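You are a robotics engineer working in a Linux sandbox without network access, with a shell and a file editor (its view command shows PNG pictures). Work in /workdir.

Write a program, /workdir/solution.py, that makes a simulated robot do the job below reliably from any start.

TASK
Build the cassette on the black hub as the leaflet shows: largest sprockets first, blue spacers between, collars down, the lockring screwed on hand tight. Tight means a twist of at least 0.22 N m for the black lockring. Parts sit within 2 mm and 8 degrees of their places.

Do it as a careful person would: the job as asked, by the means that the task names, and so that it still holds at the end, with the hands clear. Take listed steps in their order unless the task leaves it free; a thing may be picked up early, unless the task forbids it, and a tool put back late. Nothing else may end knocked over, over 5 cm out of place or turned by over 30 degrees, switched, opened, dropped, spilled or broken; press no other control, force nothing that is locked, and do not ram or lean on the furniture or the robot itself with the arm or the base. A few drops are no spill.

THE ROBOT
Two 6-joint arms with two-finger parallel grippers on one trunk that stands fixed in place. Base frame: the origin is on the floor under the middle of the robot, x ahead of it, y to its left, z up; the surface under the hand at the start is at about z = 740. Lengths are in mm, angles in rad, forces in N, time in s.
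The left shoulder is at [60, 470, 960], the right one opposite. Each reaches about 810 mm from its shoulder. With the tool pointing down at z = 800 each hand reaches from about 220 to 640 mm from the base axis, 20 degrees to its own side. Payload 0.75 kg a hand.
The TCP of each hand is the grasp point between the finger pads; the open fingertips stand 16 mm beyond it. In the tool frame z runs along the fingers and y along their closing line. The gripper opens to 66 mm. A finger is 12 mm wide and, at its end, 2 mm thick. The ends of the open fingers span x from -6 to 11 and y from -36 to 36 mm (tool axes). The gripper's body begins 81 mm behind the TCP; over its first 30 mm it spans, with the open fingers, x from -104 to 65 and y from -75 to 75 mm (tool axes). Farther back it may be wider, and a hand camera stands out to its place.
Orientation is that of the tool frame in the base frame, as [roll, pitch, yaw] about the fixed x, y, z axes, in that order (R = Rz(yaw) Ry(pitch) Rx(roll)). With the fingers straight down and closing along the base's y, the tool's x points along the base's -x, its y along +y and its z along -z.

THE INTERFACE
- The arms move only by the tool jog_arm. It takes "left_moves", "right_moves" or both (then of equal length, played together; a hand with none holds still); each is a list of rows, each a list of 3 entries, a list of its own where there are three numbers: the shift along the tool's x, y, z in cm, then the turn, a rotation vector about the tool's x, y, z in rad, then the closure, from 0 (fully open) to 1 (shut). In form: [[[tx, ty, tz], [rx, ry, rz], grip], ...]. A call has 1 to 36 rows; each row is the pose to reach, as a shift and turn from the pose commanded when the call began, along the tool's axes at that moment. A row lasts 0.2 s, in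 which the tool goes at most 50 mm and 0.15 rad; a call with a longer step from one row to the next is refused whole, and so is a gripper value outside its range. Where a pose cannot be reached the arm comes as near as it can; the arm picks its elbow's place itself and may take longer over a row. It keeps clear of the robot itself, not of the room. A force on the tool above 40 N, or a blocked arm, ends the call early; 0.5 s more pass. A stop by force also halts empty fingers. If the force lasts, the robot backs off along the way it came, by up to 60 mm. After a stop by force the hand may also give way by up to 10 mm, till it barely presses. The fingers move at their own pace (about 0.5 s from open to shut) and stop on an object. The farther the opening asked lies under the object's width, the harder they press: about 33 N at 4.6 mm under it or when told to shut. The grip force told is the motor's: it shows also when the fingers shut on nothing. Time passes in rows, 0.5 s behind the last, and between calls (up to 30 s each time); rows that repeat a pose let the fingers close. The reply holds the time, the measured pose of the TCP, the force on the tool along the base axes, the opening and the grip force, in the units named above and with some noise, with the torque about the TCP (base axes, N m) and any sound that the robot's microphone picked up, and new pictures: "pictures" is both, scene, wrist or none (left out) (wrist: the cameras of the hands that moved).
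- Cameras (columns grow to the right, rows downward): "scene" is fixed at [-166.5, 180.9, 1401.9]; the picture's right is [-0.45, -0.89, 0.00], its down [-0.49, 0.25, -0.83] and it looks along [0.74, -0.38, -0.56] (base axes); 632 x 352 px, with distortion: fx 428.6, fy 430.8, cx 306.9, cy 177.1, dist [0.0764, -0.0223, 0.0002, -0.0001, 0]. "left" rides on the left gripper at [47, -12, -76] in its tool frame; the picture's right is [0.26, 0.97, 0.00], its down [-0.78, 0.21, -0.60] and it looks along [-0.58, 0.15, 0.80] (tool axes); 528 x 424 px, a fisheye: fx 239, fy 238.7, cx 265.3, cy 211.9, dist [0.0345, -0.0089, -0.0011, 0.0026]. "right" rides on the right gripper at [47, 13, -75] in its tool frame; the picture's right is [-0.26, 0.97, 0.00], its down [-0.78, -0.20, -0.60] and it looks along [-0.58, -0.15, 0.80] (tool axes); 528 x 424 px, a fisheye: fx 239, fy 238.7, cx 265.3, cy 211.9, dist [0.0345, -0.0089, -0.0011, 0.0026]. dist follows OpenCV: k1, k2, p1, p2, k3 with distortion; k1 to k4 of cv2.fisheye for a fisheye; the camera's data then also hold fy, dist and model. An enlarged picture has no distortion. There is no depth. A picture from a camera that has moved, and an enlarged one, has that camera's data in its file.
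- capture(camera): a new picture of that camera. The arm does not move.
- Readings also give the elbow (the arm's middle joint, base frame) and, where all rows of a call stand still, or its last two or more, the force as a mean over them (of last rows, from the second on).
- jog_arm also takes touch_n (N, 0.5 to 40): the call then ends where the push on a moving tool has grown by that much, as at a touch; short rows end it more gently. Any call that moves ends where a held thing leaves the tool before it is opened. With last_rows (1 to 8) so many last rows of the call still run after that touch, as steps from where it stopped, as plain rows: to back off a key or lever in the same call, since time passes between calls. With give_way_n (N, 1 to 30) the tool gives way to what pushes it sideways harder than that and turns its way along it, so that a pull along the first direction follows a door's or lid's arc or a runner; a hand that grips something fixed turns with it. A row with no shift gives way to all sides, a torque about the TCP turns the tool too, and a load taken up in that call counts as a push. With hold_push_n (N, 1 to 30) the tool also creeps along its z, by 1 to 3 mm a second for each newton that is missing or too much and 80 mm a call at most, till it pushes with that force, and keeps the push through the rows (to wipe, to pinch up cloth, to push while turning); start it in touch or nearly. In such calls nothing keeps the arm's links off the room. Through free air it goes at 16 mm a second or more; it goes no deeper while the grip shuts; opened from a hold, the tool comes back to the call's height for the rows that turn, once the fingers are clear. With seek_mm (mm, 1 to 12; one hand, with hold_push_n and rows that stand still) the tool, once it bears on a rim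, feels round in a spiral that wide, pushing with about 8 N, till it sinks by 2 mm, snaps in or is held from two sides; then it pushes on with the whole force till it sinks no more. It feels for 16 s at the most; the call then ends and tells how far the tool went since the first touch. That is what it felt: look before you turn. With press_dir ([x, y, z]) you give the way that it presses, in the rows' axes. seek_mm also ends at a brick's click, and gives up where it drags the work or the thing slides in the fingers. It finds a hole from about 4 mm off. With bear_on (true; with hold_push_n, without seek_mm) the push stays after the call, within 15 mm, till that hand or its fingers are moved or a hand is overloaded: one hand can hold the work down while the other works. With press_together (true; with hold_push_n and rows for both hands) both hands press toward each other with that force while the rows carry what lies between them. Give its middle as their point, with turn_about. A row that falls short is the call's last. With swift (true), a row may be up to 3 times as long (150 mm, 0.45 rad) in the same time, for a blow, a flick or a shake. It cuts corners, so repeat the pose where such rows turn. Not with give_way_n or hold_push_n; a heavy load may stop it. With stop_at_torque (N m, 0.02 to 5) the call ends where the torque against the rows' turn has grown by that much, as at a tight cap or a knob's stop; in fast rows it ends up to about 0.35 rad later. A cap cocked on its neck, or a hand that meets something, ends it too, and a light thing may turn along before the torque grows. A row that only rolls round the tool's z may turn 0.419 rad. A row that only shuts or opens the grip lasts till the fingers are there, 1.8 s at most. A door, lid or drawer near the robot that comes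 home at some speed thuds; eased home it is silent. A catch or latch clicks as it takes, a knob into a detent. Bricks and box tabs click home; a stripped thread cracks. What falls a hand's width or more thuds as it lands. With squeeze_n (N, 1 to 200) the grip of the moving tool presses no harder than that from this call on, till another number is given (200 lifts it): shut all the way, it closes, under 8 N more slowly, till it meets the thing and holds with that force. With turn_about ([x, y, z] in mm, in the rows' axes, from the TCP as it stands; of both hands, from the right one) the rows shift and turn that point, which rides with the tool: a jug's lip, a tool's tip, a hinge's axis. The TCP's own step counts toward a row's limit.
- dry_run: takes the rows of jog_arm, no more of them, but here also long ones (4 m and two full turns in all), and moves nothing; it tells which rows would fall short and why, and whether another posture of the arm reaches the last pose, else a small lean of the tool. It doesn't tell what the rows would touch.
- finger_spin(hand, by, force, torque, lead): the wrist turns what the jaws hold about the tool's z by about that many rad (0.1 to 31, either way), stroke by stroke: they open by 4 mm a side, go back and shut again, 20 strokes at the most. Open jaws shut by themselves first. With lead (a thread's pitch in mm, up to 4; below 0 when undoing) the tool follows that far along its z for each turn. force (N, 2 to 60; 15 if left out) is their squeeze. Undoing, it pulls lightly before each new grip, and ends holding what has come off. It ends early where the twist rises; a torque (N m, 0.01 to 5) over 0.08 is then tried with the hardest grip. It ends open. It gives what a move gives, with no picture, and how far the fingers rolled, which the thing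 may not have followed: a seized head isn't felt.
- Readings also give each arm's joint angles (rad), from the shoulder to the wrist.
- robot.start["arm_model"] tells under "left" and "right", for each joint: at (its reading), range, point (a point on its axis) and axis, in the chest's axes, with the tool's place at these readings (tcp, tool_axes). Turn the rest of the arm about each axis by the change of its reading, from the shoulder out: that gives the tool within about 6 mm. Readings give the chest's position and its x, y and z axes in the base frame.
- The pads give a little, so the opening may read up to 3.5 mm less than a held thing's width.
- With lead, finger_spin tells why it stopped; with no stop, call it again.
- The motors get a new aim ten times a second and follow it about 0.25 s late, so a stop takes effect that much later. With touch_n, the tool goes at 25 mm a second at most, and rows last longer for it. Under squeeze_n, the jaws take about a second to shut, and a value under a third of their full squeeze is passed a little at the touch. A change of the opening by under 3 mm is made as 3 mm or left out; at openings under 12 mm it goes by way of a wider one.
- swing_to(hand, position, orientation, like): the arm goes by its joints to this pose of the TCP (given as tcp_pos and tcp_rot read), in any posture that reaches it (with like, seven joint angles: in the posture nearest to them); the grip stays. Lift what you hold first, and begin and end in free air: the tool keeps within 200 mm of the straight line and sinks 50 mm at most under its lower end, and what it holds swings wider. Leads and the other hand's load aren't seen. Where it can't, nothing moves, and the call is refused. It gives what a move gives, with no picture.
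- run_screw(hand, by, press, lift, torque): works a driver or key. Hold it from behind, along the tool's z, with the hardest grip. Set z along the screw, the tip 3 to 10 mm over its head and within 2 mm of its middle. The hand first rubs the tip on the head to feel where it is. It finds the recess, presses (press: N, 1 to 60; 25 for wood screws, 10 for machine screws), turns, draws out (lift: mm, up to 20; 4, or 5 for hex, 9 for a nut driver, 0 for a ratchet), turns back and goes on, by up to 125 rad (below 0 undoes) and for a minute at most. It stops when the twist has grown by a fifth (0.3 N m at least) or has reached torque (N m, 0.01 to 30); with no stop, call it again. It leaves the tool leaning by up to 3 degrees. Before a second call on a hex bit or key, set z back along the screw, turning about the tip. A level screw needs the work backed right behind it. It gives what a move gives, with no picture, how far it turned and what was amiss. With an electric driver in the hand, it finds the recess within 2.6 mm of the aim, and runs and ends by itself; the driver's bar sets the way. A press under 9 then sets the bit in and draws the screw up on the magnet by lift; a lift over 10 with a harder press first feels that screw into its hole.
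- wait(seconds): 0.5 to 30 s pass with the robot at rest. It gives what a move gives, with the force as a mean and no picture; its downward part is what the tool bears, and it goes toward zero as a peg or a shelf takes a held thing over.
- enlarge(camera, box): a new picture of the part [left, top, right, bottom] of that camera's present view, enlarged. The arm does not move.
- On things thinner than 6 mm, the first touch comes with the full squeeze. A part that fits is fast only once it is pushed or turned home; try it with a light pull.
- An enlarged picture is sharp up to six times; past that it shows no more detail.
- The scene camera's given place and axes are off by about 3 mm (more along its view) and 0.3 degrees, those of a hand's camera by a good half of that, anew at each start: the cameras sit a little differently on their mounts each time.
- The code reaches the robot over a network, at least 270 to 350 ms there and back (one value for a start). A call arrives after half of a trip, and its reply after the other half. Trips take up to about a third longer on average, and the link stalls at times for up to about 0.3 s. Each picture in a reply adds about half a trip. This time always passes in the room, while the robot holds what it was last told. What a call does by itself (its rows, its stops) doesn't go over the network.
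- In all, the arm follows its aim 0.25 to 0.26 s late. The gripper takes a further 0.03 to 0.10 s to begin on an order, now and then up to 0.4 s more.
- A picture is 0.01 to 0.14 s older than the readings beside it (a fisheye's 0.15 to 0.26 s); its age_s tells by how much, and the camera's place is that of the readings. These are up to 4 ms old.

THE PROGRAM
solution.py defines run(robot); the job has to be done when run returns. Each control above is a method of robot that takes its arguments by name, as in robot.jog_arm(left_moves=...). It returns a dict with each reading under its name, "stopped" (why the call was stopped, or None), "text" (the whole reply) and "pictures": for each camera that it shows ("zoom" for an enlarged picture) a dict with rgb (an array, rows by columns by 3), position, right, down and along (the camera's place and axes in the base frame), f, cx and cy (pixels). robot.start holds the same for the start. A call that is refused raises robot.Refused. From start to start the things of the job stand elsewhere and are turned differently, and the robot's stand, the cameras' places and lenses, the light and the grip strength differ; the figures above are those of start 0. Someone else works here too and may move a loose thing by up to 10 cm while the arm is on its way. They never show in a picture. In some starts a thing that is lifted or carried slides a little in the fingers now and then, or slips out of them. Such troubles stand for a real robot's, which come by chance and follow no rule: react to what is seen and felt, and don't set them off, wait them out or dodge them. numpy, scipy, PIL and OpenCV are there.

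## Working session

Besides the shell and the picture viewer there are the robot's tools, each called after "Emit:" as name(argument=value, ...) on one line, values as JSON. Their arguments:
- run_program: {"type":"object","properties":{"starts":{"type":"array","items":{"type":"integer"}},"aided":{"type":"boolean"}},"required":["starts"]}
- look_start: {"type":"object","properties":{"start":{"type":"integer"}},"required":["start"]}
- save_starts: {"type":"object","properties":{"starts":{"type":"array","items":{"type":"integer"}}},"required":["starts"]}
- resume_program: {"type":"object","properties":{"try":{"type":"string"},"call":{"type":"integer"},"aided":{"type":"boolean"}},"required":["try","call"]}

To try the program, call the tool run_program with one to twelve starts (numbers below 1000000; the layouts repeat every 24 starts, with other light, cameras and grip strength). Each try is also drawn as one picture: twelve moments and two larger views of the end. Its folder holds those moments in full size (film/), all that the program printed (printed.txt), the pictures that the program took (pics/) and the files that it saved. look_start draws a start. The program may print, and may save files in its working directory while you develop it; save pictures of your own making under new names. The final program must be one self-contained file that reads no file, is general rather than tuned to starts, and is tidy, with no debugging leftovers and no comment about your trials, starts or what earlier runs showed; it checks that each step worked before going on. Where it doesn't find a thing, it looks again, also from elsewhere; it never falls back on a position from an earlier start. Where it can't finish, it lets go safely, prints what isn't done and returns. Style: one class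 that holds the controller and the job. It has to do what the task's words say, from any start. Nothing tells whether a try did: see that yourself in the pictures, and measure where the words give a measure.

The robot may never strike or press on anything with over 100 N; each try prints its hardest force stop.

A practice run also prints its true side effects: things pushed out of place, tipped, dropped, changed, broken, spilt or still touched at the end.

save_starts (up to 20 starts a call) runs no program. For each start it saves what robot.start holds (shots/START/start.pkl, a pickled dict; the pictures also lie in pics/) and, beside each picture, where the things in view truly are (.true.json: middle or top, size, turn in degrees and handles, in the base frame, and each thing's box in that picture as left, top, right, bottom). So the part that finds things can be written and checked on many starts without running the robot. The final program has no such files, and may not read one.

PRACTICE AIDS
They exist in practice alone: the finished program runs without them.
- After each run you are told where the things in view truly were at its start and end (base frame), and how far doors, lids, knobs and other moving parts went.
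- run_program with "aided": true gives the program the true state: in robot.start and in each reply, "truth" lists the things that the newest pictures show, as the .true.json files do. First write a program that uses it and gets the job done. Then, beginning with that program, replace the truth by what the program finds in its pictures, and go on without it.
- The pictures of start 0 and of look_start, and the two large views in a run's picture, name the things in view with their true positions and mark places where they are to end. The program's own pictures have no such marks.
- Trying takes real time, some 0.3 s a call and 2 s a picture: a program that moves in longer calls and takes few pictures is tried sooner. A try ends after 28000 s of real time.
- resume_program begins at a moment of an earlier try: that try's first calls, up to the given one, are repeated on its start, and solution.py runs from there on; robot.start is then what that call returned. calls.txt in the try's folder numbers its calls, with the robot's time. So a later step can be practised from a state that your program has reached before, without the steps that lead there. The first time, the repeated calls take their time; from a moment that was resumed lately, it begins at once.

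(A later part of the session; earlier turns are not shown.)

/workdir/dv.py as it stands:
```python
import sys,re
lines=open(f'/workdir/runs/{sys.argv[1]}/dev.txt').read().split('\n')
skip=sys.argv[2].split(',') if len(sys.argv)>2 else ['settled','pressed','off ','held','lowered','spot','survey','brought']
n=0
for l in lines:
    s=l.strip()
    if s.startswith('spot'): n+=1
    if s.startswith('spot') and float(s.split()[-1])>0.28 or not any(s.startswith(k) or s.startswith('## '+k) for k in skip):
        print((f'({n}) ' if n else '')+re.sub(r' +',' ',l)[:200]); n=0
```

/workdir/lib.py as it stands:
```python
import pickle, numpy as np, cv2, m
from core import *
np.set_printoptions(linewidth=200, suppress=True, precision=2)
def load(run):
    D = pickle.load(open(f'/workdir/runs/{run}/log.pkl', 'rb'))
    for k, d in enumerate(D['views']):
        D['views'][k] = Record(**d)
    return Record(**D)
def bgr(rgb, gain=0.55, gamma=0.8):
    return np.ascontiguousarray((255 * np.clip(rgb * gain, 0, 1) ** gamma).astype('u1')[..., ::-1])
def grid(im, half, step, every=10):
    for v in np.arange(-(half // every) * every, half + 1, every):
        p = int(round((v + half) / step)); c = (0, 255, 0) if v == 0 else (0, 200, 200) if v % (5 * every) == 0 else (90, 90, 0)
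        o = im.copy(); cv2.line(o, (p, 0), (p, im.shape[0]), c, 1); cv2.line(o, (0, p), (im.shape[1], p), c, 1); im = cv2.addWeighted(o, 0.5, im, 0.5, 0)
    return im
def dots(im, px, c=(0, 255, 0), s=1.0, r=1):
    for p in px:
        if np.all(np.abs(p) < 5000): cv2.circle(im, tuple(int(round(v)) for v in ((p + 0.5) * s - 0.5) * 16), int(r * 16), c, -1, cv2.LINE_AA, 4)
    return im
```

Emit:
run_program(starts=[12,21,7,3], aided=true)

```text
start 12: the program ran to its end; ended at 795 s after 381 calls; force stops 0; side effects: none; picture: runs/039_start12/film.png
truly, at the start (base frame, mm): sprocket cluster middle [424.0, 81.0, 812.0], turned 80.0 degrees; blue spacer middle [424.0, -206.0, 763.0], turned -103.0 degrees; twenty-one-tooth sprocket middle [436.0, 161.0, 794.0], turned -10.0 degrees; blue spacer middle [385.0, -371.0, 763.0], turned -103.0 degrees; nineteen-tooth sprocket middle [415.0, 43.0, 790.0], turned -10.0 degrees; blue spacer middle [486.0, -308.0, 763.0], turned -103.0 degrees; seventeen-tooth sprocket middle [444.0, 201.0, 786.0], turned -10.0 degrees; fifteen-tooth sprocket middle [431.0, 122.0, 782.0], turned -100.0 degrees; thirteen-tooth sprocket middle [506.0, -225.0, 764.0], turned -103.0 degrees; eleven-tooth sprocket middle [405.0, -288.0, 764.0], turned -103.0 degrees; black lockring middle [466.0, -391.0, 757.0], turned -103.0 degrees; sprocket holder middle [431.0, 122.0, 759.0], turned -100.0 degrees; peg board middle [445.0, -298.0, 752.0], turned -103.0 degrees; yellow scrap tray middle [620.0, 290.0, 755.0], turned -90.0 degrees
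truly, at the end (base frame, mm): sprocket cluster middle [575.0, 106.0, 745.0], turned 55.0 degrees; blue spacer middle [424.0, -206.0, 763.0], turned -103.0 degrees; twenty-one-tooth sprocket middle [435.0, 161.0, 794.0], turned -10.0 degrees; blue spacer middle [385.0, -371.0, 763.0], turned -103.0 degrees; nineteen-tooth sprocket middle [415.0, 43.0, 790.0], turned -10.0 degrees; blue spacer middle [486.0, -308.0, 763.0], turned -103.0 degrees; seventeen-tooth sprocket middle [443.0, 201.0, 786.0], turned -10.0 degrees; fifteen-tooth sprocket middle [429.0, 122.0, 782.0], turned -13.0 degrees; thirteen-tooth sprocket middle [506.0, -225.0, 764.0], turned -103.0 degrees; eleven-tooth sprocket middle [405.0, -288.0, 764.0], turned -103.0 degrees; black lockring middle [466.0, -391.0, 757.0], turned -103.0 degrees; sprocket holder middle [430.0, 122.0, 759.0], turned -100.0 degrees; yellow scrap tray middle [620.0, 290.0, 755.0], turned -90.0 degrees; cassette leaflet middle [769.0, -13.0, 873.0], turned -83.0 degrees; peg board middle [445.0, -298.0, 752.0], turned -103.0 degrees; hub service leaflet middle [834.0, 435.0, 873.0], turned -90.0 degrees
Trouble: the sprocket cluster left the fingers
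Trouble: the sprocket cluster left the fingers
Trouble: the sprocket cluster left the fingers
Trouble: the sprocket cluster lay where it could not be gripped
Trouble: the sprocket cluster left the fingers
Trouble: stopped in row 1 (left hand): the held thing left the tool; the commanded pose is now the measured one
Trouble: the sprocket cluster left the fingers
Trouble: the sprocket cluster left the fingers
Trouble: the sprocket cluster lay where it could not be gripped
Trouble: the sprocket cluster left the fingers
Traceback (most recent call last):
  File "solution.py", line 2061, in run
    job_steps(job)
    ~~~~~~~~~^^^^^
  File "solution.py", line 2103, in probe
    job.insist(10,regain,job,part)
    ~~~~~~~~~~^^^^^^^^^^^^^^^^^^^^
  File "solution.py", line 1986, in insist
    raise RuntimeError(reason)
RuntimeError: the sprocket cluster left the fingers

start 21: the program ran to its end; ended at 624 s after 333 calls; force stops 0; side effects: none; picture: runs/039_start21/film.png
truly, at the start (base frame, mm): sprocket cluster middle [465.0, 49.0, 812.0], turned 108.0 degrees; blue spacer middle [408.0, -244.0, 763.0], turned -100.0 degrees; twenty-one-tooth sprocket middle [438.0, 125.0, 794.0], turned 18.0 degrees; blue spacer middle [379.0, -411.0, 763.0], turned -100.0 degrees; nineteen-tooth sprocket middle [476.0, 11.0, 790.0], turned 18.0 degrees; blue spacer middle [476.0, -341.0, 763.0], turned -100.0 degrees; seventeen-tooth sprocket middle [426.0, 163.0, 786.0], turned 18.0 degrees; fifteen-tooth sprocket middle [452.0, 88.0, 782.0], turned -72.0 degrees; thirteen-tooth sprocket middle [491.0, -258.0, 764.0], turned -100.0 degrees; eleven-tooth sprocket middle [393.0, -327.0, 764.0], turned -100.0 degrees; black lockring middle [462.0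, -425.0, 757.0], turned -100.0 degrees; sprocket holder middle [452.0, 88.0, 759.0], turned -72.0 degrees; peg board middle [435.0, -334.0, 752.0], turned -100.0 degrees
truly, at the end (base frame, mm): sprocket cluster middle [574.0, 129.0, 745.0], turned -123.0 degrees; blue spacer middle [408.0, -244.0, 763.0], turned -100.0 degrees; twenty-one-tooth sprocket middle [437.0, 124.0, 794.0], turned 19.0 degrees; blue spacer middle [379.0, -411.0, 763.0], turned -100.0 degrees; nineteen-tooth sprocket middle [475.0, 10.0, 790.0], turned 19.0 degrees; blue spacer middle [476.0, -341.0, 763.0], turned -100.0 degrees; seventeen-tooth sprocket middle [425.0, 162.0, 786.0], turned 19.0 degrees; fifteen-tooth sprocket middle [451.0, 87.0, 782.0], turned -16.0 degrees; thirteen-tooth sprocket middle [491.0, -258.0, 764.0], turned -100.0 degrees; eleven-tooth sprocket middle [393.0, -327.0, 764.0], turned -100.0 degrees; black lockring middle [462.0, -425.0, 757.0], turned -100.0 degrees; yellow scrap tray middle [620.0, 290.0, 755.0], turned -90.0 degrees; sprocket holder middle [451.0, 87.0, 759.0], turned -71.0 degrees; peg board middle [435.0, -334.0, 752.0], turned -100.0 degrees; hub service leaflet middle [834.0, 435.0, 873.0], turned -90.0 degrees; cassette leaflet middle [793.0, -211.0, 873.0], turned -95.0 degrees
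Trouble: the sprocket cluster left the fingers
Trouble: the sprocket cluster left the fingers
Trouble: the sprocket cluster left the fingers
Trouble: the sprocket cluster left the fingers
Trouble: the fingers missed the sprocket cluster
Trouble: the sprocket cluster lay where it could not be gripped
Trouble: the sprocket cluster left the fingers
Trouble: stopped in row 3 (left hand): the held thing left the tool; the commanded pose is now the measured one
Trouble: the sprocket cluster left the fingers
Trouble: the sprocket cluster left the fingers
Traceback (most recent call last):
  File "solution.py", line 2061, in run
    job_steps(job)
    ~~~~~~~~~^^^^^
  File "solution.py", line 2103, in probe
    job.insist(10,regain,job,part)
    ~~~~~~~~~~^^^^^^^^^^^^^^^^^^^^
  File "solution.py", line 1986, in insist
    raise RuntimeError(reason)
RuntimeError: the sprocket cluster left the fingers

start 7: the program ran to its end; ended at 636 s after 323 calls; force stops 0; side effects: none; picture: runs/039_start7/film.png
truly, at the start (base frame, mm): sprocket cluster middle [495.0, 50.0, 812.0], turned 78.0 degrees; blue spacer middle [465.0, -273.0, 763.0], turned -86.0 degrees; twenty-one-tooth sprocket middle [511.0, 130.0, 794.0], turned -12.0 degrees; blue spacer middle [476.0, -443.0, 763.0], turned -86.0 degrees; nineteen-tooth sprocket middle [485.0, 13.0, 790.0], turned -12.0 degrees; blue spacer middle [554.0, -352.0, 763.0], turned -86.0 degrees; seventeen-tooth sprocket middle [520.0, 169.0, 786.0], turned -12.0 degrees; fifteen-tooth sprocket middle [504.0, 91.0, 782.0], turned -102.0 degrees; thirteen-tooth sprocket middle [549.0, -268.0, 764.0], turned -86.0 degrees; eleven-tooth sprocket middle [470.0, -358.0, 764.0], turned -86.0 degrees;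 black lockring middle [560.0, -437.0, 757.0], turned -86.0 degrees; sprocket holder middle [504.0, 90.0, 759.0], turned -102.0 degrees
truly, at the end (base frame, mm): sprocket cluster middle [660.0, 123.0, 745.0], turned -137.0 degrees; blue spacer middle [465.0, -273.0, 763.0], turned -86.0 degrees; twenty-one-tooth sprocket middle [510.0, 128.0, 794.0], turned 31.0 degrees; blue spacer middle [476.0, -443.0, 763.0], turned -86.0 degrees; nineteen-tooth sprocket middle [485.0, 12.0, 790.0], turned -12.0 degrees; blue spacer middle [554.0, -352.0, 763.0], turned -86.0 degrees; seventeen-tooth sprocket middle [519.0, 167.0, 786.0], turned 35.0 degrees; fifteen-tooth sprocket middle [503.0, 90.0, 782.0], turned -16.0 degrees; thirteen-tooth sprocket middle [549.0, -268.0, 764.0], turned -86.0 degrees; eleven-tooth sprocket middle [470.0, -358.0, 764.0], turned -86.0 degrees; black lockring middle [560.0, -437.0, 757.0], turned -86.0 degrees; sprocket holder middle [504.0, 90.0, 759.0], turned -102.0 degrees; yellow scrap tray middle [620.0, 290.0, 755.0], turned -90.0 degrees; cassette leaflet middle [783.0, -31.0, 873.0], turned -103.0 degrees; hub service leaflet middle [834.0, 435.0, 873.0], turned -90.0 degrees; peg board middle [512.0, -355.0, 752.0], turned -86.0 degrees
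Trouble: the fingers missed the sprocket cluster
Trouble: the sprocket cluster lay where it could not be gripped
Trouble: stopped in row 3 (left hand): the held thing left the tool; the commanded pose is now the measured one
Trouble: the sprocket cluster lay where it could not be gripped
Trouble: the fingers missed the sprocket cluster
Trouble: the fingers missed the sprocket cluster
Trouble: the fingers missed the sprocket cluster
Trouble: the sprocket cluster lay where it could not be gripped
Trouble: stopped in row 3 (left hand): the held thing left the tool; the commanded pose is now the measured one
Trouble: the sprocket cluster lay where it could not be gripped
Traceback (most recent call last):
  File "solution.py", line 2061, in run
    job_steps(job)
    ~~~~~~~~~^^^^^
  File "solution.py", line 2103, in probe
    job.insist(10,regain,job,part)
    ~~~~~~~~~~^^^^^^^^^^^^^^^^^^^^
  File "solution.py", line 1986, in insist
    raise RuntimeError(reason)
RuntimeError: the sprocket cluster lay where it could not be gripped

start 3: the program ran to its end; ended at 737 s after 344 calls; force stops 0; side effects: hs scrap was pushed out of place; picture: runs/039_start3/film.png
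truly, at the start (base frame, mm): sprocket cluster middle [522.0, 44.0, 812.0], turned 95.0 degrees; blue spacer middle [434.0, -287.0, 763.0], turned -61.0 degrees; twenty-one-tooth sprocket middle [513.0, 124.0, 794.0], turned 5.0 degrees; blue spacer middle [517.0, -435.0, 763.0], turned -61.0 degrees; nineteen-tooth sprocket middle [523.0, 5.0, 790.0], turned 5.0 degrees; blue spacer middle [549.0, -320.0, 763.0], turned -61.0 degrees; seventeen-tooth sprocket middle [510.0, 164.0, 786.0], turned 5.0 degrees; fifteen-tooth sprocket middle [518.0, 85.0, 782.0], turned -85.0 degrees; thirteen-tooth sprocket middle [507.0, -246.0, 764.0], turned -61.0 degrees; eleven-tooth sprocket middle [475.0, -361.0, 764.0], turned -61.0 degrees; black lockring middle [590.0, -394.0, 757.0], turned -61.0 degrees; sprocket holder middle [518.0, 85.0, 759.0], turned -85.0 degrees
truly, at the end (base frame, mm): sprocket cluster middle [559.0, 222.0, 745.0], turned -144.0 degrees; blue spacer middle [434.0, -287.0, 763.0], turned -61.0 degrees; twenty-one-tooth sprocket middle [472.0, 121.0, 794.0], turned 20.0 degrees; blue spacer middle [517.0, -435.0, 763.0], turned -61.0 degrees; nineteen-tooth sprocket middle [514.0, 9.0, 790.0], turned 20.0 degrees; blue spacer middle [549.0, -320.0, 763.0], turned -61.0 degrees; seventeen-tooth sprocket middle [461.0, 159.0, 786.0], turned -160.0 degrees; fifteen-tooth sprocket middle [487.0, 84.0, 782.0], turned 17.0 degrees; thirteen-tooth sprocket middle [507.0, -246.0, 764.0], turned -61.0 degrees; eleven-tooth sprocket middle [475.0, -361.0, 764.0], turned -61.0 degrees; black lockring middle [590.0, -394.0, 757.0], turned -61.0 degrees; yellow scrap tray middle [615.0, 347.0, 755.0], turned -98.0 degrees; sprocket holder middle [488.0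, 84.0, 759.0], turned -69.0 degrees; hub service leaflet middle [834.0, 435.0, 873.0], turned -90.0 degrees; peg board middle [512.0, -340.0, 752.0], turned -61.0 degrees; cassette leaflet middle [783.0, -109.0, 873.0], turned -94.0 degrees
Trouble: the sprocket cluster lay where it could not be gripped
Trouble: the sprocket cluster lay where it could not be gripped
Trouble: the fingers missed the sprocket cluster
Trouble: the sprocket cluster lay where it could not be gripped
Trouble: the sprocket cluster lay where it could not be gripped
Trouble: the fingers missed the sprocket cluster
Trouble: the sprocket cluster lay where it could not be gripped
Trouble: the sprocket cluster lay where it could not be gripped
Trouble: the sprocket cluster left the fingers
Trouble: the sprocket cluster left the fingers
Traceback (most recent call last):
  File "solution.py", line 2061, in run
    job_steps(job)
    ~~~~~~~~~^^^^^
  File "solution.py", line 2103, in probe
    job.insist(10,regain,job,part)
    ~~~~~~~~~~^^^^^^^^^^^^^^^^^^^^
  File "solution.py", line 1986, in insist
    raise RuntimeError(reason)
RuntimeError: the sprocket cluster left the fingers
```

```bash
cd /workdir && for s in 12 21; do echo == $s; python3 dv.py 039_start$s | grep -v spot | cut -c1-220; done
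```

```text
== 12
hub [513.3 -98.24 898.36] [-0.46 0.43 1.36] [0. 0. 0.04] 0.76
 grasp left face True 0.0 1.0 0.72 0.37 41.91
 close [ 0.3 -0.56 0.36] [ 0.11 0.93 -0.38] 0.49
 take left face True 0.0 1.0 0.73 0.37
 gripped 10.2 22.9 [ 0.62 -0.6 0.52] [0.3, 0.4, -0.2]
## REGAINED sprocket cluster True 135.5
## scatter sprocket cluster [569.1 116.86 826.15] [-0.87 0.03 -0.49]
 confirm [564.89 108.5 743.32] [-0. 0. -1.] 0.55
 grasp left wall False 0.0 0.5 0.26 None 1.3
 close [-0.13 0.99 0.57] [ 0.11 -0.16 0.11] 0.58
 take left wall False 0.0 0.25 0.3 None
 gripped 46.3 23.1 [-0.75 0.29 0.14] [12.5, -9.1, 1.4]
 meeting right face True 1.0 0.95 0.15 0.21 [ 78.15 30.12 109.21 -108.76 63.48 130.6 ]
 close [ 2.23 1.5 -1.61] [0.34 0.26 1.47] 0.6
 take right face True 0.0 1.0 0.95 0.15
 gripped 10.2 23.1 [-0.57 0.35 -0.41] [-3.1, -2.3, -0.3]
 meeting left face True 1.0 0.82 0.37 0.47 [33.31 32.21 93.34 73.69 75.23 -2.65]
 close [-1.17 -2.54 0.93] [ -0.51 -0.07 119.51] 0.58
 take left face True 0.0 1.0 0.78 0.37
 gripped 10.2 23.2 [-0.2 -0.78 0.66] [0.3, -0.5, 0.2]
## REGAINED sprocket cluster True 283.8
## scatter sprocket cluster [562.08 60.1 839.19] [ 0.31 -0.91 0.26]
 confirm [536.57 110.65 748.53] [ 0.09 -0. 1. ] 0.52
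 grasp left wall False 2.5 0.4 0.29 None 1.16
 close [ 2.32 -2.35 -0.58] [ -0.72 -0.04 -119.89] 0.49
 take left wall False 2.5 0.4 0.32 None
 gripped 35.5 20.7 [-2.57 -0.19 -3.16] [-8.0, 5.7, 6.6]
call 134 jog_arm t 352.1 STOP stopped in row 4 (left hand): the held thing left the tool; the commanded pose is now the measured one [] [560.7, 120.1, 786.8] [299.8, -419.4, 1082.0]
TROUBLE the sprocket cluster left the fingers
 confirm [539.19 111.01 743.69] [-0. -0. 1.] 0.55
 grasp left wall False 2.5 0.4 0.23 None 0.91
 close [-0.11 1.36 -0.6 ] [-0.38 -0.4 -0.12] 0.45
 take left wall False 2.5 0.4 0.23 None
 gripped 39.6 22.7 [-1.9 2.04 -3.29] [-5.0, 3.5, 6.9]
call 162 jog_arm t 401.2 STOP stopped in row 3 (left hand): the held thing left the tool; the commanded pose is now the measured one [] [571.9, 111.5, 782.3] [299.7, -419.4, 1082.2]
TROUBLE the sprocket cluster left the fingers
 confirm [545.3 111.05 743.03] [0. 0.01 1. ] 0.47
 grasp left wall False 2.5 0.24 0.2 None 0.49
 close [2.33 0.02 0.27] [ -0.47 -0.6 -119.98] 0.58
 take left wall False 2.5 0.24 0.21 None
 gripped 39.8 22.1 [-0.36 -0.95 -2.84] [-13.5, 11.3, 8.8]
call 194 jog_arm t 454.3 STOP stopped in row 4 (left hand): the held thing left the tool; the commanded pose is now the measured one [] [534.7, 122.6, 780.4] [299.7, -419.4, 1082.3]
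TROUBLE the sprocket cluster left the fingers
 confirm [542.44 107.92 743.39] [-0. -0. 1.] 0.53
 drag left 12.2 0.4 [ 0.27 -0.21 -0.94] [0.96 0.17 0.24] [ 4.34 -24.62 0. ]
 close [2.18 1.29 0.52] [ -0.47 -0.24 -120.17] 0.49
 dragged [ 5.66 -10.25 -2.02] [-0.3, 0.9, 0.8]
TROUBLE the sprocket cluster lay where it could not be gripped
 confirm [554.89 83.57 743.56] [0. 0.01 1. ] 0.49
 grasp left wall False 2.5 0.4 0.25 None 1.02
 close [ 2.2 -0.79 -0.48] [-0.54 0.26 0.1 ] 0.46
 take left wall False 2.5 0.4 0.27 None
 gripped 35.8 20.3 [-4.27 -0.57 -6.53] [-8.4, 8.3, 8.4]
call 242 jog_arm t 555.1 STOP stopped in row 4 (left hand): the held thing left the tool; the commanded pose is now the measured one [] [559.8, 99.1, 785.6] [299.7, -419.3, 1082.3]
TROUBLE the sprocket cluster left the fingers
 confirm [556.01 87.22 743.57] [-0. -0. 1.] 0.54
 grasp left wall False 2.5 0.4 0.2 None 0.81
 close [-0.28 -1.06 -0.65] [ 0.42 0.09 -0.14] 0.48
 take left wall False 2.5 0.4 0.21 None
call 265 jog_arm t 597.4 STOP stopped in row 1 (left hand): the held thing left the tool; the commanded pose is now the measured one [] [576.5, 102.8, 764.1] [299.6, -419.3, 1082.3]
TROUBLE stopped in row 1 (left hand): the held thing left the tool; the commanded pose is now the measured one
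 grasp left wall False 2.5 0.16 0.25 None 0.41
 close [1.79 3.2 0.7 ] [ 0.63 -0.51 -121.69] 0.55
 take left wall False 2.5 0.16 0.24 None
 gripped 38.0 22.9 [ 1.88 -0.36 -2.2 ] [-3.5, 1.8, 8.9]
call 290 jog_arm t 636.5 STOP stopped in row 3 (left hand): the held thing left the tool; the commanded pose is now the measured one [] [526.0, 72.6, 781.5] [299.7, -419.3, 1082.3]
TROUBLE the sprocket cluster left the fingers
 confirm [556.04 81.69 743.44] [-0. -0. 1.] 0.51
 grasp left wall False 2.5 0.4 0.19 None 0.76
 close [ 0.35 -0.69 -0.3 ] [ 0.14 0.1 -0.11] 0.51
 take left wall False 2.5 0.4 0.2 None
 gripped 37.5 21.4 [-2.16 -1.7 -3.72] [-8.2, 8.6, 8.4]
call 318 jog_arm t 683.3 STOP stopped in row 3 (left hand): the held thing left the tool; the commanded pose is now the measured one [] [547.3, 94.4, 783.9] [299.6, -419.3, 1082.3]
TROUBLE the sprocket cluster left the fingers
 confirm [559.47 79.23 743.49] [-0.01 -0. 1. ] 0.5
 drag left 12.2 0.48 [ 0.18 -0.29 -0.94] [-0.85 -0.53 0. ] [ 8.68 49.24 0. ]
 close [ 0.61 -0.85 -0.11] [ -0.03 0.37 119.97] 0.48
 dragged [4.38 1.85 7.92] [-6.9, 3.4, 6.2]
TROUBLE the sprocket cluster lay where it could not be gripped
 confirm [569.88 117.66 743.12] [-0. -0. 1.] 0.53
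 grasp left wall False 2.5 0.4 0.3 None 1.19
 close [-0.88 -0.13 -0.17] [ 0.06 -0.34 -0.13] 0.48
 take left wall False 2.5 0.4 0.3 None
 gripped 39.3 22.1 [-1.82 -0.56 -2.63] [-5.0, 4.4, 9.1]
call 380 jog_arm t 793.4 STOP stopped in row 3 (left hand): the held thing left the tool; the commanded pose is now the measured one [] [576.6, 131.6, 783.2] [299.7, -419.3, 1082.3]
TROUBLE the sprocket cluster left the fingers
CRASH Traceback (most recent call last):
 File "solution.py", line 2061, in run
 job_steps(job)
 ~~~~~~~~~^^^^^
 File "solution.py", line 2103, in probe
 job.insist(10,regain,job,part)
 ~~~~~~~~~~^^^^^^^^^^^^^^^^^^^^
 File "solution.py", line 1986, in insist
 raise RuntimeError(reason)
RuntimeError: the sprocket cluster left the fingers

## end call 381 t 794.4 real 771

== 21
hub [ 509.03 -104.36 897.38] [-0.22 0.93 0.38] [ 0. 0. -0.04] 0.79
 grasp left face True 0.0 1.0 0.45 0.34 37.34
 close [-0.19 -0.68 1.05] [ 1.16 0.75 119.87] 0.59
 take left face True 0.0 1.0 0.43 0.34
 gripped 10.0 28.9 [-0.14 -0.08 0.54] [-2.0, -0.3, -0.9]
## REGAINED sprocket cluster True 132.7
## scatter sprocket cluster [560.3 86.5 841.11] [ 0.18 -0.93 0.31]
 confirm [547.16 157.07 744.51] [0. 0. 1.] 0.56
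 grasp left wall False 2.5 0.4 0.49 None 1.95
 close [ 0.81 0.89 -0.08] [ -0.11 0.55 120.08] 0.51
 take left wall False 2.5 0.4 0.43 None
 gripped 39.2 28.0 [-1.69 0.94 -2.12] [-5.3, 5.4, 9.1]
call 80 jog_arm t 198.3 STOP stopped in row 3 (left hand): the held thing left the tool; the commanded pose is now the measured one [] [546.2, 183.0, 777.1] [300.5, -420.2, 1079.5]
TROUBLE the sprocket cluster left the fingers
 confirm [544.54 155.66 744.12] [-0. -0. 1.] 0.55
 grasp left wall False 2.5 0.4 0.33 None 1.31
 close [-0.27 -0.87 0.17] [ 0.5 -0.16 119.97] 0.48
 take left wall False 2.5 0.4 0.33 None
 gripped 37.2 29.0 [-0.42 1.97 -2.72] [7.6, -1.6, 9.5]
call 109 jog_arm t 246.4 STOP stopped in row 3 (left hand): the held thing left the tool; the commanded pose is now the measured one [] [575.6, 167.8, 779.4] [300.5, -420.2, 1079.7]
TROUBLE the sprocket cluster left the fingers
 confirm [554.61 156.66 744.27] [0. 0. 1.] 0.56
 grasp left wall False 2.5 0.4 0.24 None 0.95
 close [-1.7 -1.05 -0.33] [ 0.16 -0.71 120.09] 0.58
 take left wall False 2.5 0.24 0.32 None
 gripped 37.6 28.6 [-0.29 -1. -3.26] [-0.5, 1.6, 9.4]
call 138 jog_arm t 299.7 STOP stopped in row 3 (left hand): the held thing left the tool; the commanded pose is now the measured one [] [535.1, 171.4, 779.5] [300.4, -420.2, 1079.8]
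TROUBLE the sprocket cluster left the fingers
 confirm [556.2 154.45 743.93] [ 0. -0.01 1. ] 0.6
 grasp left wall False 2.5 0.24 0.28 None 0.67
 close [ 0.12 -0.34 0.24] [ 0.14 0.11 -0.04] 0.64
 take left wall False 2.5 0.24 0.28 None
 gripped 38.6 28.2 [-1.33 0.11 -2.04] [-12.0, 8.4, 7.6]
call 165 jog_arm t 344.7 STOP stopped in row 3 (left hand): the held thing left the tool; the commanded pose is now the measured one [] [551.0, 179.5, 778.7] [300.4, -420.2, 1079.8]
TROUBLE the sprocket cluster left the fingers
 confirm [556.86 153.66 744.22] [-0. -0. 1.] 0.58
 grasp left wall False 2.5 0.16 0.38 None 0.61
 close [0.49 0.59 0.02] [-0.39 -0.15 -0.05] 0.56
 take left wall False 2.5 0.16 0.37 None
 gripped 0.0 21.8 [ 3.03 -1.59 -6.3 ] [-10.1, 4.7, 9.3]
TROUBLE the fingers missed the sprocket cluster
 drag left 12.2 0.48 [ 0.29 -0.18 -0.94] [-0.54 -0.84 0. ] [ 4.34 -24.62 0. ]
 close [ 0.02 -3.64 -0.2 ] [ 0.08 -0.1 118.45] 0.57
 dragged [ 8.67 -9.04 2.98] [-6.7, 6.5, 5.0]
TROUBLE the sprocket cluster lay where it could not be gripped
 confirm [558.5 127.34 743.89] [-0. -0. 1.] 0.57
 grasp left wall False 2.5 0.4 0.36 None 1.46
 close [-0.53 -0.31 0.37] [ 0.3 -0.07 0.03] 0.51
 take left wall False 2.5 0.4 0.37 None
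 gripped 37.2 28.7 [-2.06 -0.12 -3.75] [5.8, -3.1, 10.4]
call 249 jog_arm t 486.2 STOP stopped in row 3 (left hand): the held thing left the tool; the commanded pose is now the measured one [] [562.4, 151.6, 778.4] [300.4, -420.3, 1079.8]
TROUBLE the sprocket cluster left the fingers
 confirm [554.75 127.93 743.85] [-0. -0. 1.] 0.59
 grasp left wall False 2.5 0.12 0.48 None 0.57
 close [-1.16 0.2 -0.21] [ 0.1 -0.22 -0.01] 0.5
 take left wall False 2.5 0.12 0.47 None
call 277 jog_arm t 533.4 STOP stopped in row 3 (left hand): the held thing left the tool; the commanded pose is now the measured one [] [574.5, 141.2, 767.4] [300.4, -420.3, 1079.8]
TROUBLE stopped in row 3 (left hand): the held thing left the tool; the commanded pose is now the measured one
 grasp left wall False 2.5 0.4 0.38 None 0.46
 close [-3. 2.04 0.67] [ 0.29 -0.25 118. ] 0.51
 take left wall False 2.5 0.4 0.38 None
 gripped 37.8 27.8 [-1.97 0.75 -3.74] [1.2, -0.3, 10.2]
call 303 jog_arm t 571.0 STOP stopped in row 3 (left hand): the held thing left the tool; the commanded pose is now the measured one [] [567.9, 155.5, 780.0] [300.4, -420.3, 1079.8]
TROUBLE the sprocket cluster left the fingers
 confirm [559.47 131.62 743.89] [-0. -0. 1.] 0.58
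 grasp left wall False 2.5 0.2 0.18 None 0.36
 close [-1.13 0.43 0. ] [ -0.26 -0.26 119.96] 0.52
 take left wall False 2.5 0.2 0.18 None
 gripped 39.2 29.0 [-0.45 1.66 -1.56] [-3.3, 3.7, 7.7]
call 332 jog_arm t 622.9 STOP stopped in row 3 (left hand): the held thing left the tool; the commanded pose is now the measured one [] [594.3, 137.3, 775.0] [300.4, -420.3, 1079.8]
TROUBLE the sprocket cluster left the fingers
CRASH Traceback (most recent call last):
 File "solution.py", line 2061, in run
 job_steps(job)
 ~~~~~~~~~^^^^^
 File "solution.py", line 2103, in probe
 job.insist(10,regain,job,part)
 ~~~~~~~~~~^^^^^^^^^^^^^^^^^^^^
 File "solution.py", line 1986, in insist
 raise RuntimeError(reason)
RuntimeError: the sprocket cluster left the fingers

## end call 333 t 624.0 real 588
```

```bash
cd /workdir && for s in 7 3; do echo == $s; python3 dv.py 039_start$s | grep -v spot | cut -c1-220; done; cat show.py; cat dv.py
```

```text
== 7
hub [ 512.17 -102.67 898.01] [-0.41 2.5 1.01] [ 0. 0. -0.03] 0.79
 grasp left face True 0.0 1.0 0.57 0.36 40.09
 close [-0.68 0.62 0.73] [ 0.04 1.02 -0.22] 0.58
 take left face True 0.0 1.0 0.58 0.36
 gripped 10.0 32.9 [-1.1 -1.28 0.98] [1.7, -2.6, -0.1]
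## REGAINED sprocket cluster True 133.0
## scatter sprocket cluster [578.36 115.99 836.5 ] [ 0.93 -0.17 0.33]
 confirm [618.14 136.16 749.38] [ 0.09 -0.02 1. ] 0.63
 grasp left wall False 2.5 0.12 0.27 None 0.32
 close [0.75 1.67 0.36] [ -0.29 -0.02 120.06] 0.63
 take left wall False 2.5 0.12 0.27 None
 gripped 0.0 23.9 [-2.83 -2.75 -2.07] [2.0, -1.1, 6.4]
TROUBLE the fingers missed the sprocket cluster
 drag left 12.2 0.48 [ 0.22 -0.26 -0.94] [ 0.77 0.63 -0. ] [12.5 21.65 0. ]
 close [ -1.81 -12.21 -13.2 ] [133.98 119.45 -7.46] 0.37
 dragged [ -2.07 -15.31 11.19] [-19.6, 4.3, 7.8]
TROUBLE the sprocket cluster lay where it could not be gripped
 confirm [633.48 152.71 743.72] [ 0.01 -0. 1. ] 0.58
 grasp left wall False 2.5 0.12 0.05 None 0.06
 close [-1.09 -0.82 0.6 ] [ -0.1 0.27 -120.09] 0.56
 take left wall False 2.5 0.12 0.03 None
call 142 jog_arm t 309.9 STOP stopped in row 3 (left hand): the held thing left the tool; the commanded pose is now the measured one [] [664.8, 159.2, 772.6] [300.3, -420.6, 1081.5]
TROUBLE stopped in row 3 (left hand): the held thing left the tool; the commanded pose is now the measured one
 drag left 12.2 0.31 [ 0.22 -0.57 -0.79] [ 0.86 -0.27 0.44] [ -4.34 -24.62 0. ]
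 close [10.32 -4.58 0.47] [ -0.04 0.09 -113.2 ] 0.55
 dragged [ 2.05 -6.99 -3.25] [-13.5, 7.5, 2.3]
TROUBLE the sprocket cluster lay where it could not be gripped
 confirm [644.29 128.96 743.59] [ 0. -0. 1.] 0.6
 grasp left wall False 2.5 0.12 0.19 None 0.07
 close [-0.05 -0.71 0.41] [ 0.13 0.13 -0.04] 0.59
 take left wall False 2.5 0.12 0.19 None
 gripped 0.0 23.4 [-6.6 -3.84 -5.43] [-1.3, 0.0, 8.8]
TROUBLE the fingers missed the sprocket cluster
 grasp left wall False 2.5 0.12 0.19 None 0.02
 close [ 2.05 -11.71 0.22] [ -1.68 0.16 -13.11] 0.15
 close [ 9.1 -12.74 2.18] [ 0.31 1. -127.55] 0.26
 take left wall False 2.5 0.2 0.06 None
 gripped 0.0 25.7 [-5.23 -0.58 -4.35] [-18.4, 11.5, 8.1]
TROUBLE the fingers missed the sprocket cluster
 grasp left wall False 2.5 0.06 0.07 None 0.04
 close [ 3.86 2.91 -2. ] [ 0.84 0.54 -118.62] 0.56
 take left wall False 2.5 0.06 0.07 None
 gripped 0.0 25.7 [ 5.07 -1.82 -5.25] [-13.8, 7.2, 10.7]
TROUBLE the fingers missed the sprocket cluster
 drag left 3.0 0.07 [ 0.51 -0.57 -0.64] [-0.43 0.48 -0.77] [ -8.68 -49.24 0. ]
 close [ 1.57 2.73 -0.14] [ 0.02 -0.36 117.49] 0.52
 dragged [-0.64 -1.93 -5.29] [-3.4, 2.5, 2.1]
TROUBLE the sprocket cluster lay where it could not be gripped
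 confirm [655.6 144.48 744.12] [0.01 0. 1. ] 0.56
 grasp left wall False 2.5 0.06 0.11 None 0.02
 close [ 0.82 -0.64 -0.15] [ -0.14 -0.29 -120. ] 0.61
 take left wall False 2.5 0.06 0.11 None
call 297 jog_arm t 590.0 STOP stopped in row 3 (left hand): the held thing left the tool; the commanded pose is now the measured one [] [628.4, 132.3, 769.3] [300.3, -420.6, 1081.5]
TROUBLE stopped in row 3 (left hand): the held thing left the tool; the commanded pose is now the measured one
 drag left 3.0 0.09 [ 0.61 -0.09 -0.79] [-0.66 -0.61 -0.44] [ -8.68 -49.24 0. ]
 close [ 0.16 -3.25 -0.5 ] [ -0.05 0.34 119.41] 0.58
 dragged [ 1.15 -1.72 -1.16] [4.1, -2.5, 1.7]
TROUBLE the sprocket cluster lay where it could not be gripped
CRASH Traceback (most recent call last):
 File "solution.py", line 2061, in run
 job_steps(job)
 ~~~~~~~~~^^^^^
 File "solution.py", line 2103, in probe
 job.insist(10,regain,job,part)
 ~~~~~~~~~~^^^^^^^^^^^^^^^^^^^^
 File "solution.py", line 1986, in insist
 raise RuntimeError(reason)
RuntimeError: the sprocket cluster lay where it could not be gripped

## end call 323 t 636.0 real 576

== 3
hub [ 507.06 -108.46 897.57] [-0.33 0.02 0.57] [ 0. 0. -0.02] 0.78
 grasp left face True 0.0 1.0 0.47 0.33 36.38
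 close [-0.58 -0.96 0.78] [-0.12 1.09 0.09] 0.56
 take left face True 0.0 1.0 0.46 0.33
 gripped 10.0 32.6 [-0.26 -0.23 -0.22] [1.5, 0.1, 0.0]
## REGAINED sprocket cluster True 132.9
## scatter sprocket cluster [621.69 184.18 839.29] [ 0.83 -0.48 0.29]
 confirm [629.05 219.4 761.84] [-0.03 -0.27 0.96] 0.49
 drag left 3.0 0.12 [ 0.31 -0.14 -0.94] [-0.86 0.38 -0.34] [-38.3 -32.14 0. ]
 close [-0.59 -1.27 -0.25] [ 0.1 -0.02 0.1 ] 0.54
 dragged [-2.81 -1.28 -8.48] [4.8, -2.8, 0.8]
TROUBLE the sprocket cluster lay where it could not be gripped
 confirm [622.69 216.31 761.41] [-0.03 -0.26 0.97] 0.5
 drag left 12.2 0.4 [ 0.31 -0.14 -0.94] [0.9 0.37 0.24] [-25. -43.3 0. ]
 close [-0.21 0.9 -0.06] [ -0.05 0.07 120.01] 0.45
 dragged [ -4.22 -10.06 -8.03] [7.0, -5.1, -0.2]
TROUBLE the sprocket cluster lay where it could not be gripped
 confirm [617.54 203.34 745.66] [-0. 0. 1.] 0.49
 grasp left wall False 2.5 0.24 0.09 None 0.22
 close [-0.44 0.7 0.21] [ 0.34 0.11 -119.97] 0.53
 take left wall False 2.5 0.24 0.08 None
 gripped 0.0 22.9 [ 1.21 -3.63 -7.12] [-18.2, 8.0, 10.3]
TROUBLE the fingers missed the sprocket cluster
 drag left 3.0 0.12 [ 0.31 -0.15 -0.94] [ 0.43 0.9 -0. ] [-75.18 27.36 0. ]
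 close [-3.66 -0.1 -0.13] [ 0.08 -0.22 1. ] 0.53
 dragged [-0.74 1.39 -7.45] [4.6, -2.5, -0.2]
TROUBLE the sprocket cluster lay where it could not be gripped
 confirm [612.66 203.4 745.88] [-0. 0. 1.] 0.52
 drag left 3.0 0.12 [ 0.31 -0.15 -0.94] [ 0.43 0.9 -0. ] [-75.18 27.36 0. ]
 close [ 0.01 -0.12 0.01] [ -0.04 0.21 120.05] 0.53
 dragged [-3.34 0.55 -7.33] [8.8, -4.0, 0.5]
TROUBLE the sprocket cluster lay where it could not be gripped
 confirm [611.46 203.37 745.74] [-0. 0. 1.] 0.52
 grasp left wall False 2.5 0.16 0.15 None 0.25
 close [ 0.41 0.56 -0.28] [-0.08 -0.25 0.07] 0.49
 take left wall False 2.5 0.16 0.15 None
 gripped 0.0 24.1 [ 6.06 -2.88 -6.19] [-14.3, 9.1, 10.0]
TROUBLE the fingers missed the sprocket cluster
 drag left 3.0 0.12 [ 0.34 -0.03 -0.94] [ 0.1 0.99 -0. ] [-75.18 27.36 0. ]
 close [ 0.61 12.3 0.25] [ 0.35 0.17 106.94] 0.48
 dragged [-1.77 1.08 -7.12] [6.2, -3.1, -0.3]
TROUBLE the sprocket cluster lay where it could not be gripped
 confirm [615.82 194.31 745.69] [-0. 0. 1.] 0.49
 drag left 12.2 0.4 [ 0.34 -0.04 -0.94] [ 0.11 0.99 -0. ] [-75.18 27.36 0. ]
 close [-0.13 0.4 -0.1 ] [ -0.19 -0.16 120. ] 0.44
 dragged [-1.96 2.86 5.19] [10.6, -5.2, 5.6]
TROUBLE the sprocket cluster lay where it could not be gripped
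 confirm [553.53 221.18 745.8 ] [-0. 0. 1.] 0.47
 grasp left wall False 2.5 0.4 0.6 None 2.38
 close [ 1.08 -1.12 -0.09] [-0.08 0.32 -0. ] 0.49
 take left wall False 2.5 0.4 0.6 None
 gripped 37.9 32.6 [-2.63 0.55 -3. ] [-5.4, 4.1, 11.2]
call 312 jog_arm t 685.0 STOP stopped in row 3 (left hand): the held thing left the tool; the commanded pose is now the measured one [] [551.9, 253.1, 775.9] [299.6, -419.6, 1080.7]
TROUBLE the sprocket cluster left the fingers
 confirm [554.09 221.79 745.89] [0. 0. 1.] 0.57
 grasp left wall False 2.5 0.4 0.54 None 2.15
 close [ 0.12 0.16 -0.09] [ 0.12 0.5 -0.02] 0.58
 take left wall False 2.5 0.4 0.54 None
 gripped 36.1 31.6 [-2.63 -1.23 -3.81] [-8.7, 5.1, 10.6]
call 343 jog_arm t 735.3 STOP stopped in row 3 (left hand): the held thing left the tool; the commanded pose is now the measured one [] [541.1, 246.2, 777.6] [299.6, -419.6, 1080.7]
TROUBLE the sprocket cluster left the fingers
CRASH Traceback (most recent call last):
 File "solution.py", line 2061, in run
 job_steps(job)
 ~~~~~~~~~^^^^^
 File "solution.py", line 2103, in probe
 job.insist(10,regain,job,part)
 ~~~~~~~~~~^^^^^^^^^^^^^^^^^^^^
 File "solution.py", line 1986, in insist
 raise RuntimeError(reason)
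RuntimeError: the sprocket cluster left the fingers

## end call 344 t 736.3 real 702

from lib import *
import sys
P={p.name:p for p in cassette_parts()}
def prep(v):
    if v.rgb.dtype==np.uint8: v.rgb=v.rgb.astype(np.float32)/v.balance
    c=getattr(v,'covers',[]); mask_fingers(v,[c for h in SIDE for c in finger_corners(v.tools[h],v.open[h])]); v.covers=c or []; return v
def outline_of(v,part,T):
    side=1 if (v.T[:3,3]-T[:3,3])@T[:3,2]>0 else -1
    return np.vstack(part_outlines(part.kind,part.teeth,side))
def picture(v,size=440,label='',marks=True):
    prep(v); im=bgr(v.rgb,0.6,0.65); s=size/max(im.shape); im=cv2.resize(im,None,fx=s,fy=s,interpolation=cv2.INTER_AREA if s<1 else cv2.INTER_CUBIC)
    if marks and getattr(v,'fit',None) is not None and v.part:
        v.covers=[]
        dots(im,project(v,carry(v.fit,in_sight(v,outline_of(v,P[v.part],v.fit),v.fit)[:,0])),(0,255,0),s,0.7)
    if marks and getattr(v,'hub',None) is not None:
        dots(im,project(v,carry(v.hub,in_sight(v,np.vstack(hub_outlines()),v.hub)[:,0])),(255,255,0),s,0.5)
    cv2.putText(im,f'{label} {v.call} {v.hand} {getattr(v,"tag","")}',(4,14),0,0.5,(0,255,255)); return im
if __name__=='__main__':
    ims=[]; size=440; marks=True
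    for a in sys.argv[1:]:
        if a.isdigit(): size=int(a); continue
        if a=='plain': marks=False; continue
        r,_,sel=a.partition(':'); D=load(r)
        V=[v for v in D.views if not sel or any(int(x.split('-')[0])<=v.call<=int(x.split('-')[-1]) if x[0].isdigit() else getattr(v,'tag','')==x for x in sel.split(','))]
        ims+=[picture(v,size,r[:3],marks) for v in V]
    print(len(ims)); m.mont(ims[-16:],'v/m.png',min(1800//size,len(ims)))
import sys,re
lines=open(f'/workdir/runs/{sys.argv[1]}/dev.txt').read().split('\n')
skip=sys.argv[2].split(',') if len(sys.argv)>2 else ['settled','pressed','off ','held','lowered','spot','survey','brought']
n=0
for l in lines:
    s=l.strip()
    if s.startswith('spot'): n+=1
    if s.startswith('spot') and float(s.split()[-1])>0.28 or not any(s.startswith(k) or s.startswith('## '+k) for k in skip):
        print((f'({n}) ' if n else '')+re.sub(r' +',' ',l)[:200]); n=0
```

```bash
cd /workdir && for d in runs/0[12]* runs/03[0-6]*; do f=$d/printed.txt; [ -f $f ] && { n=$(grep -c Trouble $f); [ $n -gt 0 ] && echo "$d: $(grep Trouble $f | sed 's/Trouble: //' | cut -c1-60 | uniq -c | head -6 | tr -s ' ' | tr '\n' '|')"; }; done; ls runs | wc -l; ls runs | cut -c1-3 | uniq -c | tr '\n' ' '
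```

```text
runs/031_start3:  1 the sprocket cluster left the fingers| 1 the first spacer left the fingers| 2 the 21-tooth sprocket left the fingers| 1 the second spacer left the fingers| 2 the 19-tooth sprocket left the fingers| 3 there is no room to grip the 19-tooth sprocket|
runs/031_start9:  1 the sprocket cluster left the fingers| 1 the first spacer left the fingers| 1 the 21-tooth sprocket left the fingers| 1 the second spacer left the fingers| 1 the second spacer is not in its place| 2 the 19-tooth sprocket left the fingers|
runs/032_start12:  1 the sprocket cluster left the fingers| 11 there is no room to grip the sprocket cluster|
runs/032_start4:  1 stopped in row 4 (right hand): the held thing left the tool;|
runs/032_start9:  1 the freehub is not to be seen|
runs/033_start12:  1 the sprocket cluster left the fingers| 1 a pose is out of the left arm's reach| 3 the sprocket cluster lay where it could not be gripped| 2 a pose is out of the left arm's reach| 1 the first spacer left the fingers| 1 the 21-tooth sprocket left the fingers|
runs/033_start7:  1 the sprocket cluster left the fingers| 6 there is no room to grip the sprocket cluster| 1 the first spacer left the fingers| 1 the 21-tooth sprocket left the fingers| 1 the second spacer left the fingers| 1 the 19-tooth sprocket left the fingers|
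runs/034_start10:  1 the sprocket cluster left the fingers|
runs/034_start12:  2 the sprocket cluster left the fingers|
runs/034_start16:  1 the sprocket cluster left the fingers|
runs/034_start21:  1 the sprocket cluster left the fingers|
runs/034_start3:  1 the sprocket cluster left the fingers|
runs/034_start7:  1 the sprocket cluster left the fingers| 6 the sprocket cluster lay where it could not be gripped|
runs/035_start26:  1 the second spacer left the fingers|
runs/035_start38:  1 the 21-tooth sprocket left the fingers|
runs/035_start39:  1 the lockring does not go onto the hub|
runs/035_start41:  1 the first spacer left the fingers| 1 the fingers missed the first spacer| 1 the first spacer is not in its place| 3 the fingers missed the first spacer| 1 stopped in row 1 (right hand): the force on the tool passed | 1 the first spacer left the fingers|
runs/035_start42:  1 the second spacer left the fingers| 1 the fingers missed the second spacer| 1 the second spacer is not in its place| 1 a pose is out of the left arm's reach|
runs/035_start43:  1 stopped in row 18 (left hand): the force on the tool passed | 1 the fingers missed the lockring|
runs/035_start44:  1 the second spacer left the fingers|
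runs/035_start47:  1 stopped in row 3 (left hand): the arm was blocked; the comma| 1 stopped in row 6 (left hand): the force on the tool passed i| 1 stopped in row 17 (left hand): the arm was blocked; the comm| 1 stopped in row 1 (left hand): the arm was blocked; the comma| 1 stopped in row 2 (left hand): the arm was blocked; the comma| 1 stopped in row 6 (left hand): the arm was blocked; the comma|
79
      1 002       1 004       1 005       1 006       1 007       2 008       1 009       1 010       1 011       1 012       1 013       1 014       1 015       2 016       1 017       1 018       1 019       1 020       1 021       1 022       1 023       1 024       1 025       1 026       2 027       4 028       1 029       4 030       2 031       6 032       2 033       6 034      12 035       2 036       4 037       4 038       4 039 
```

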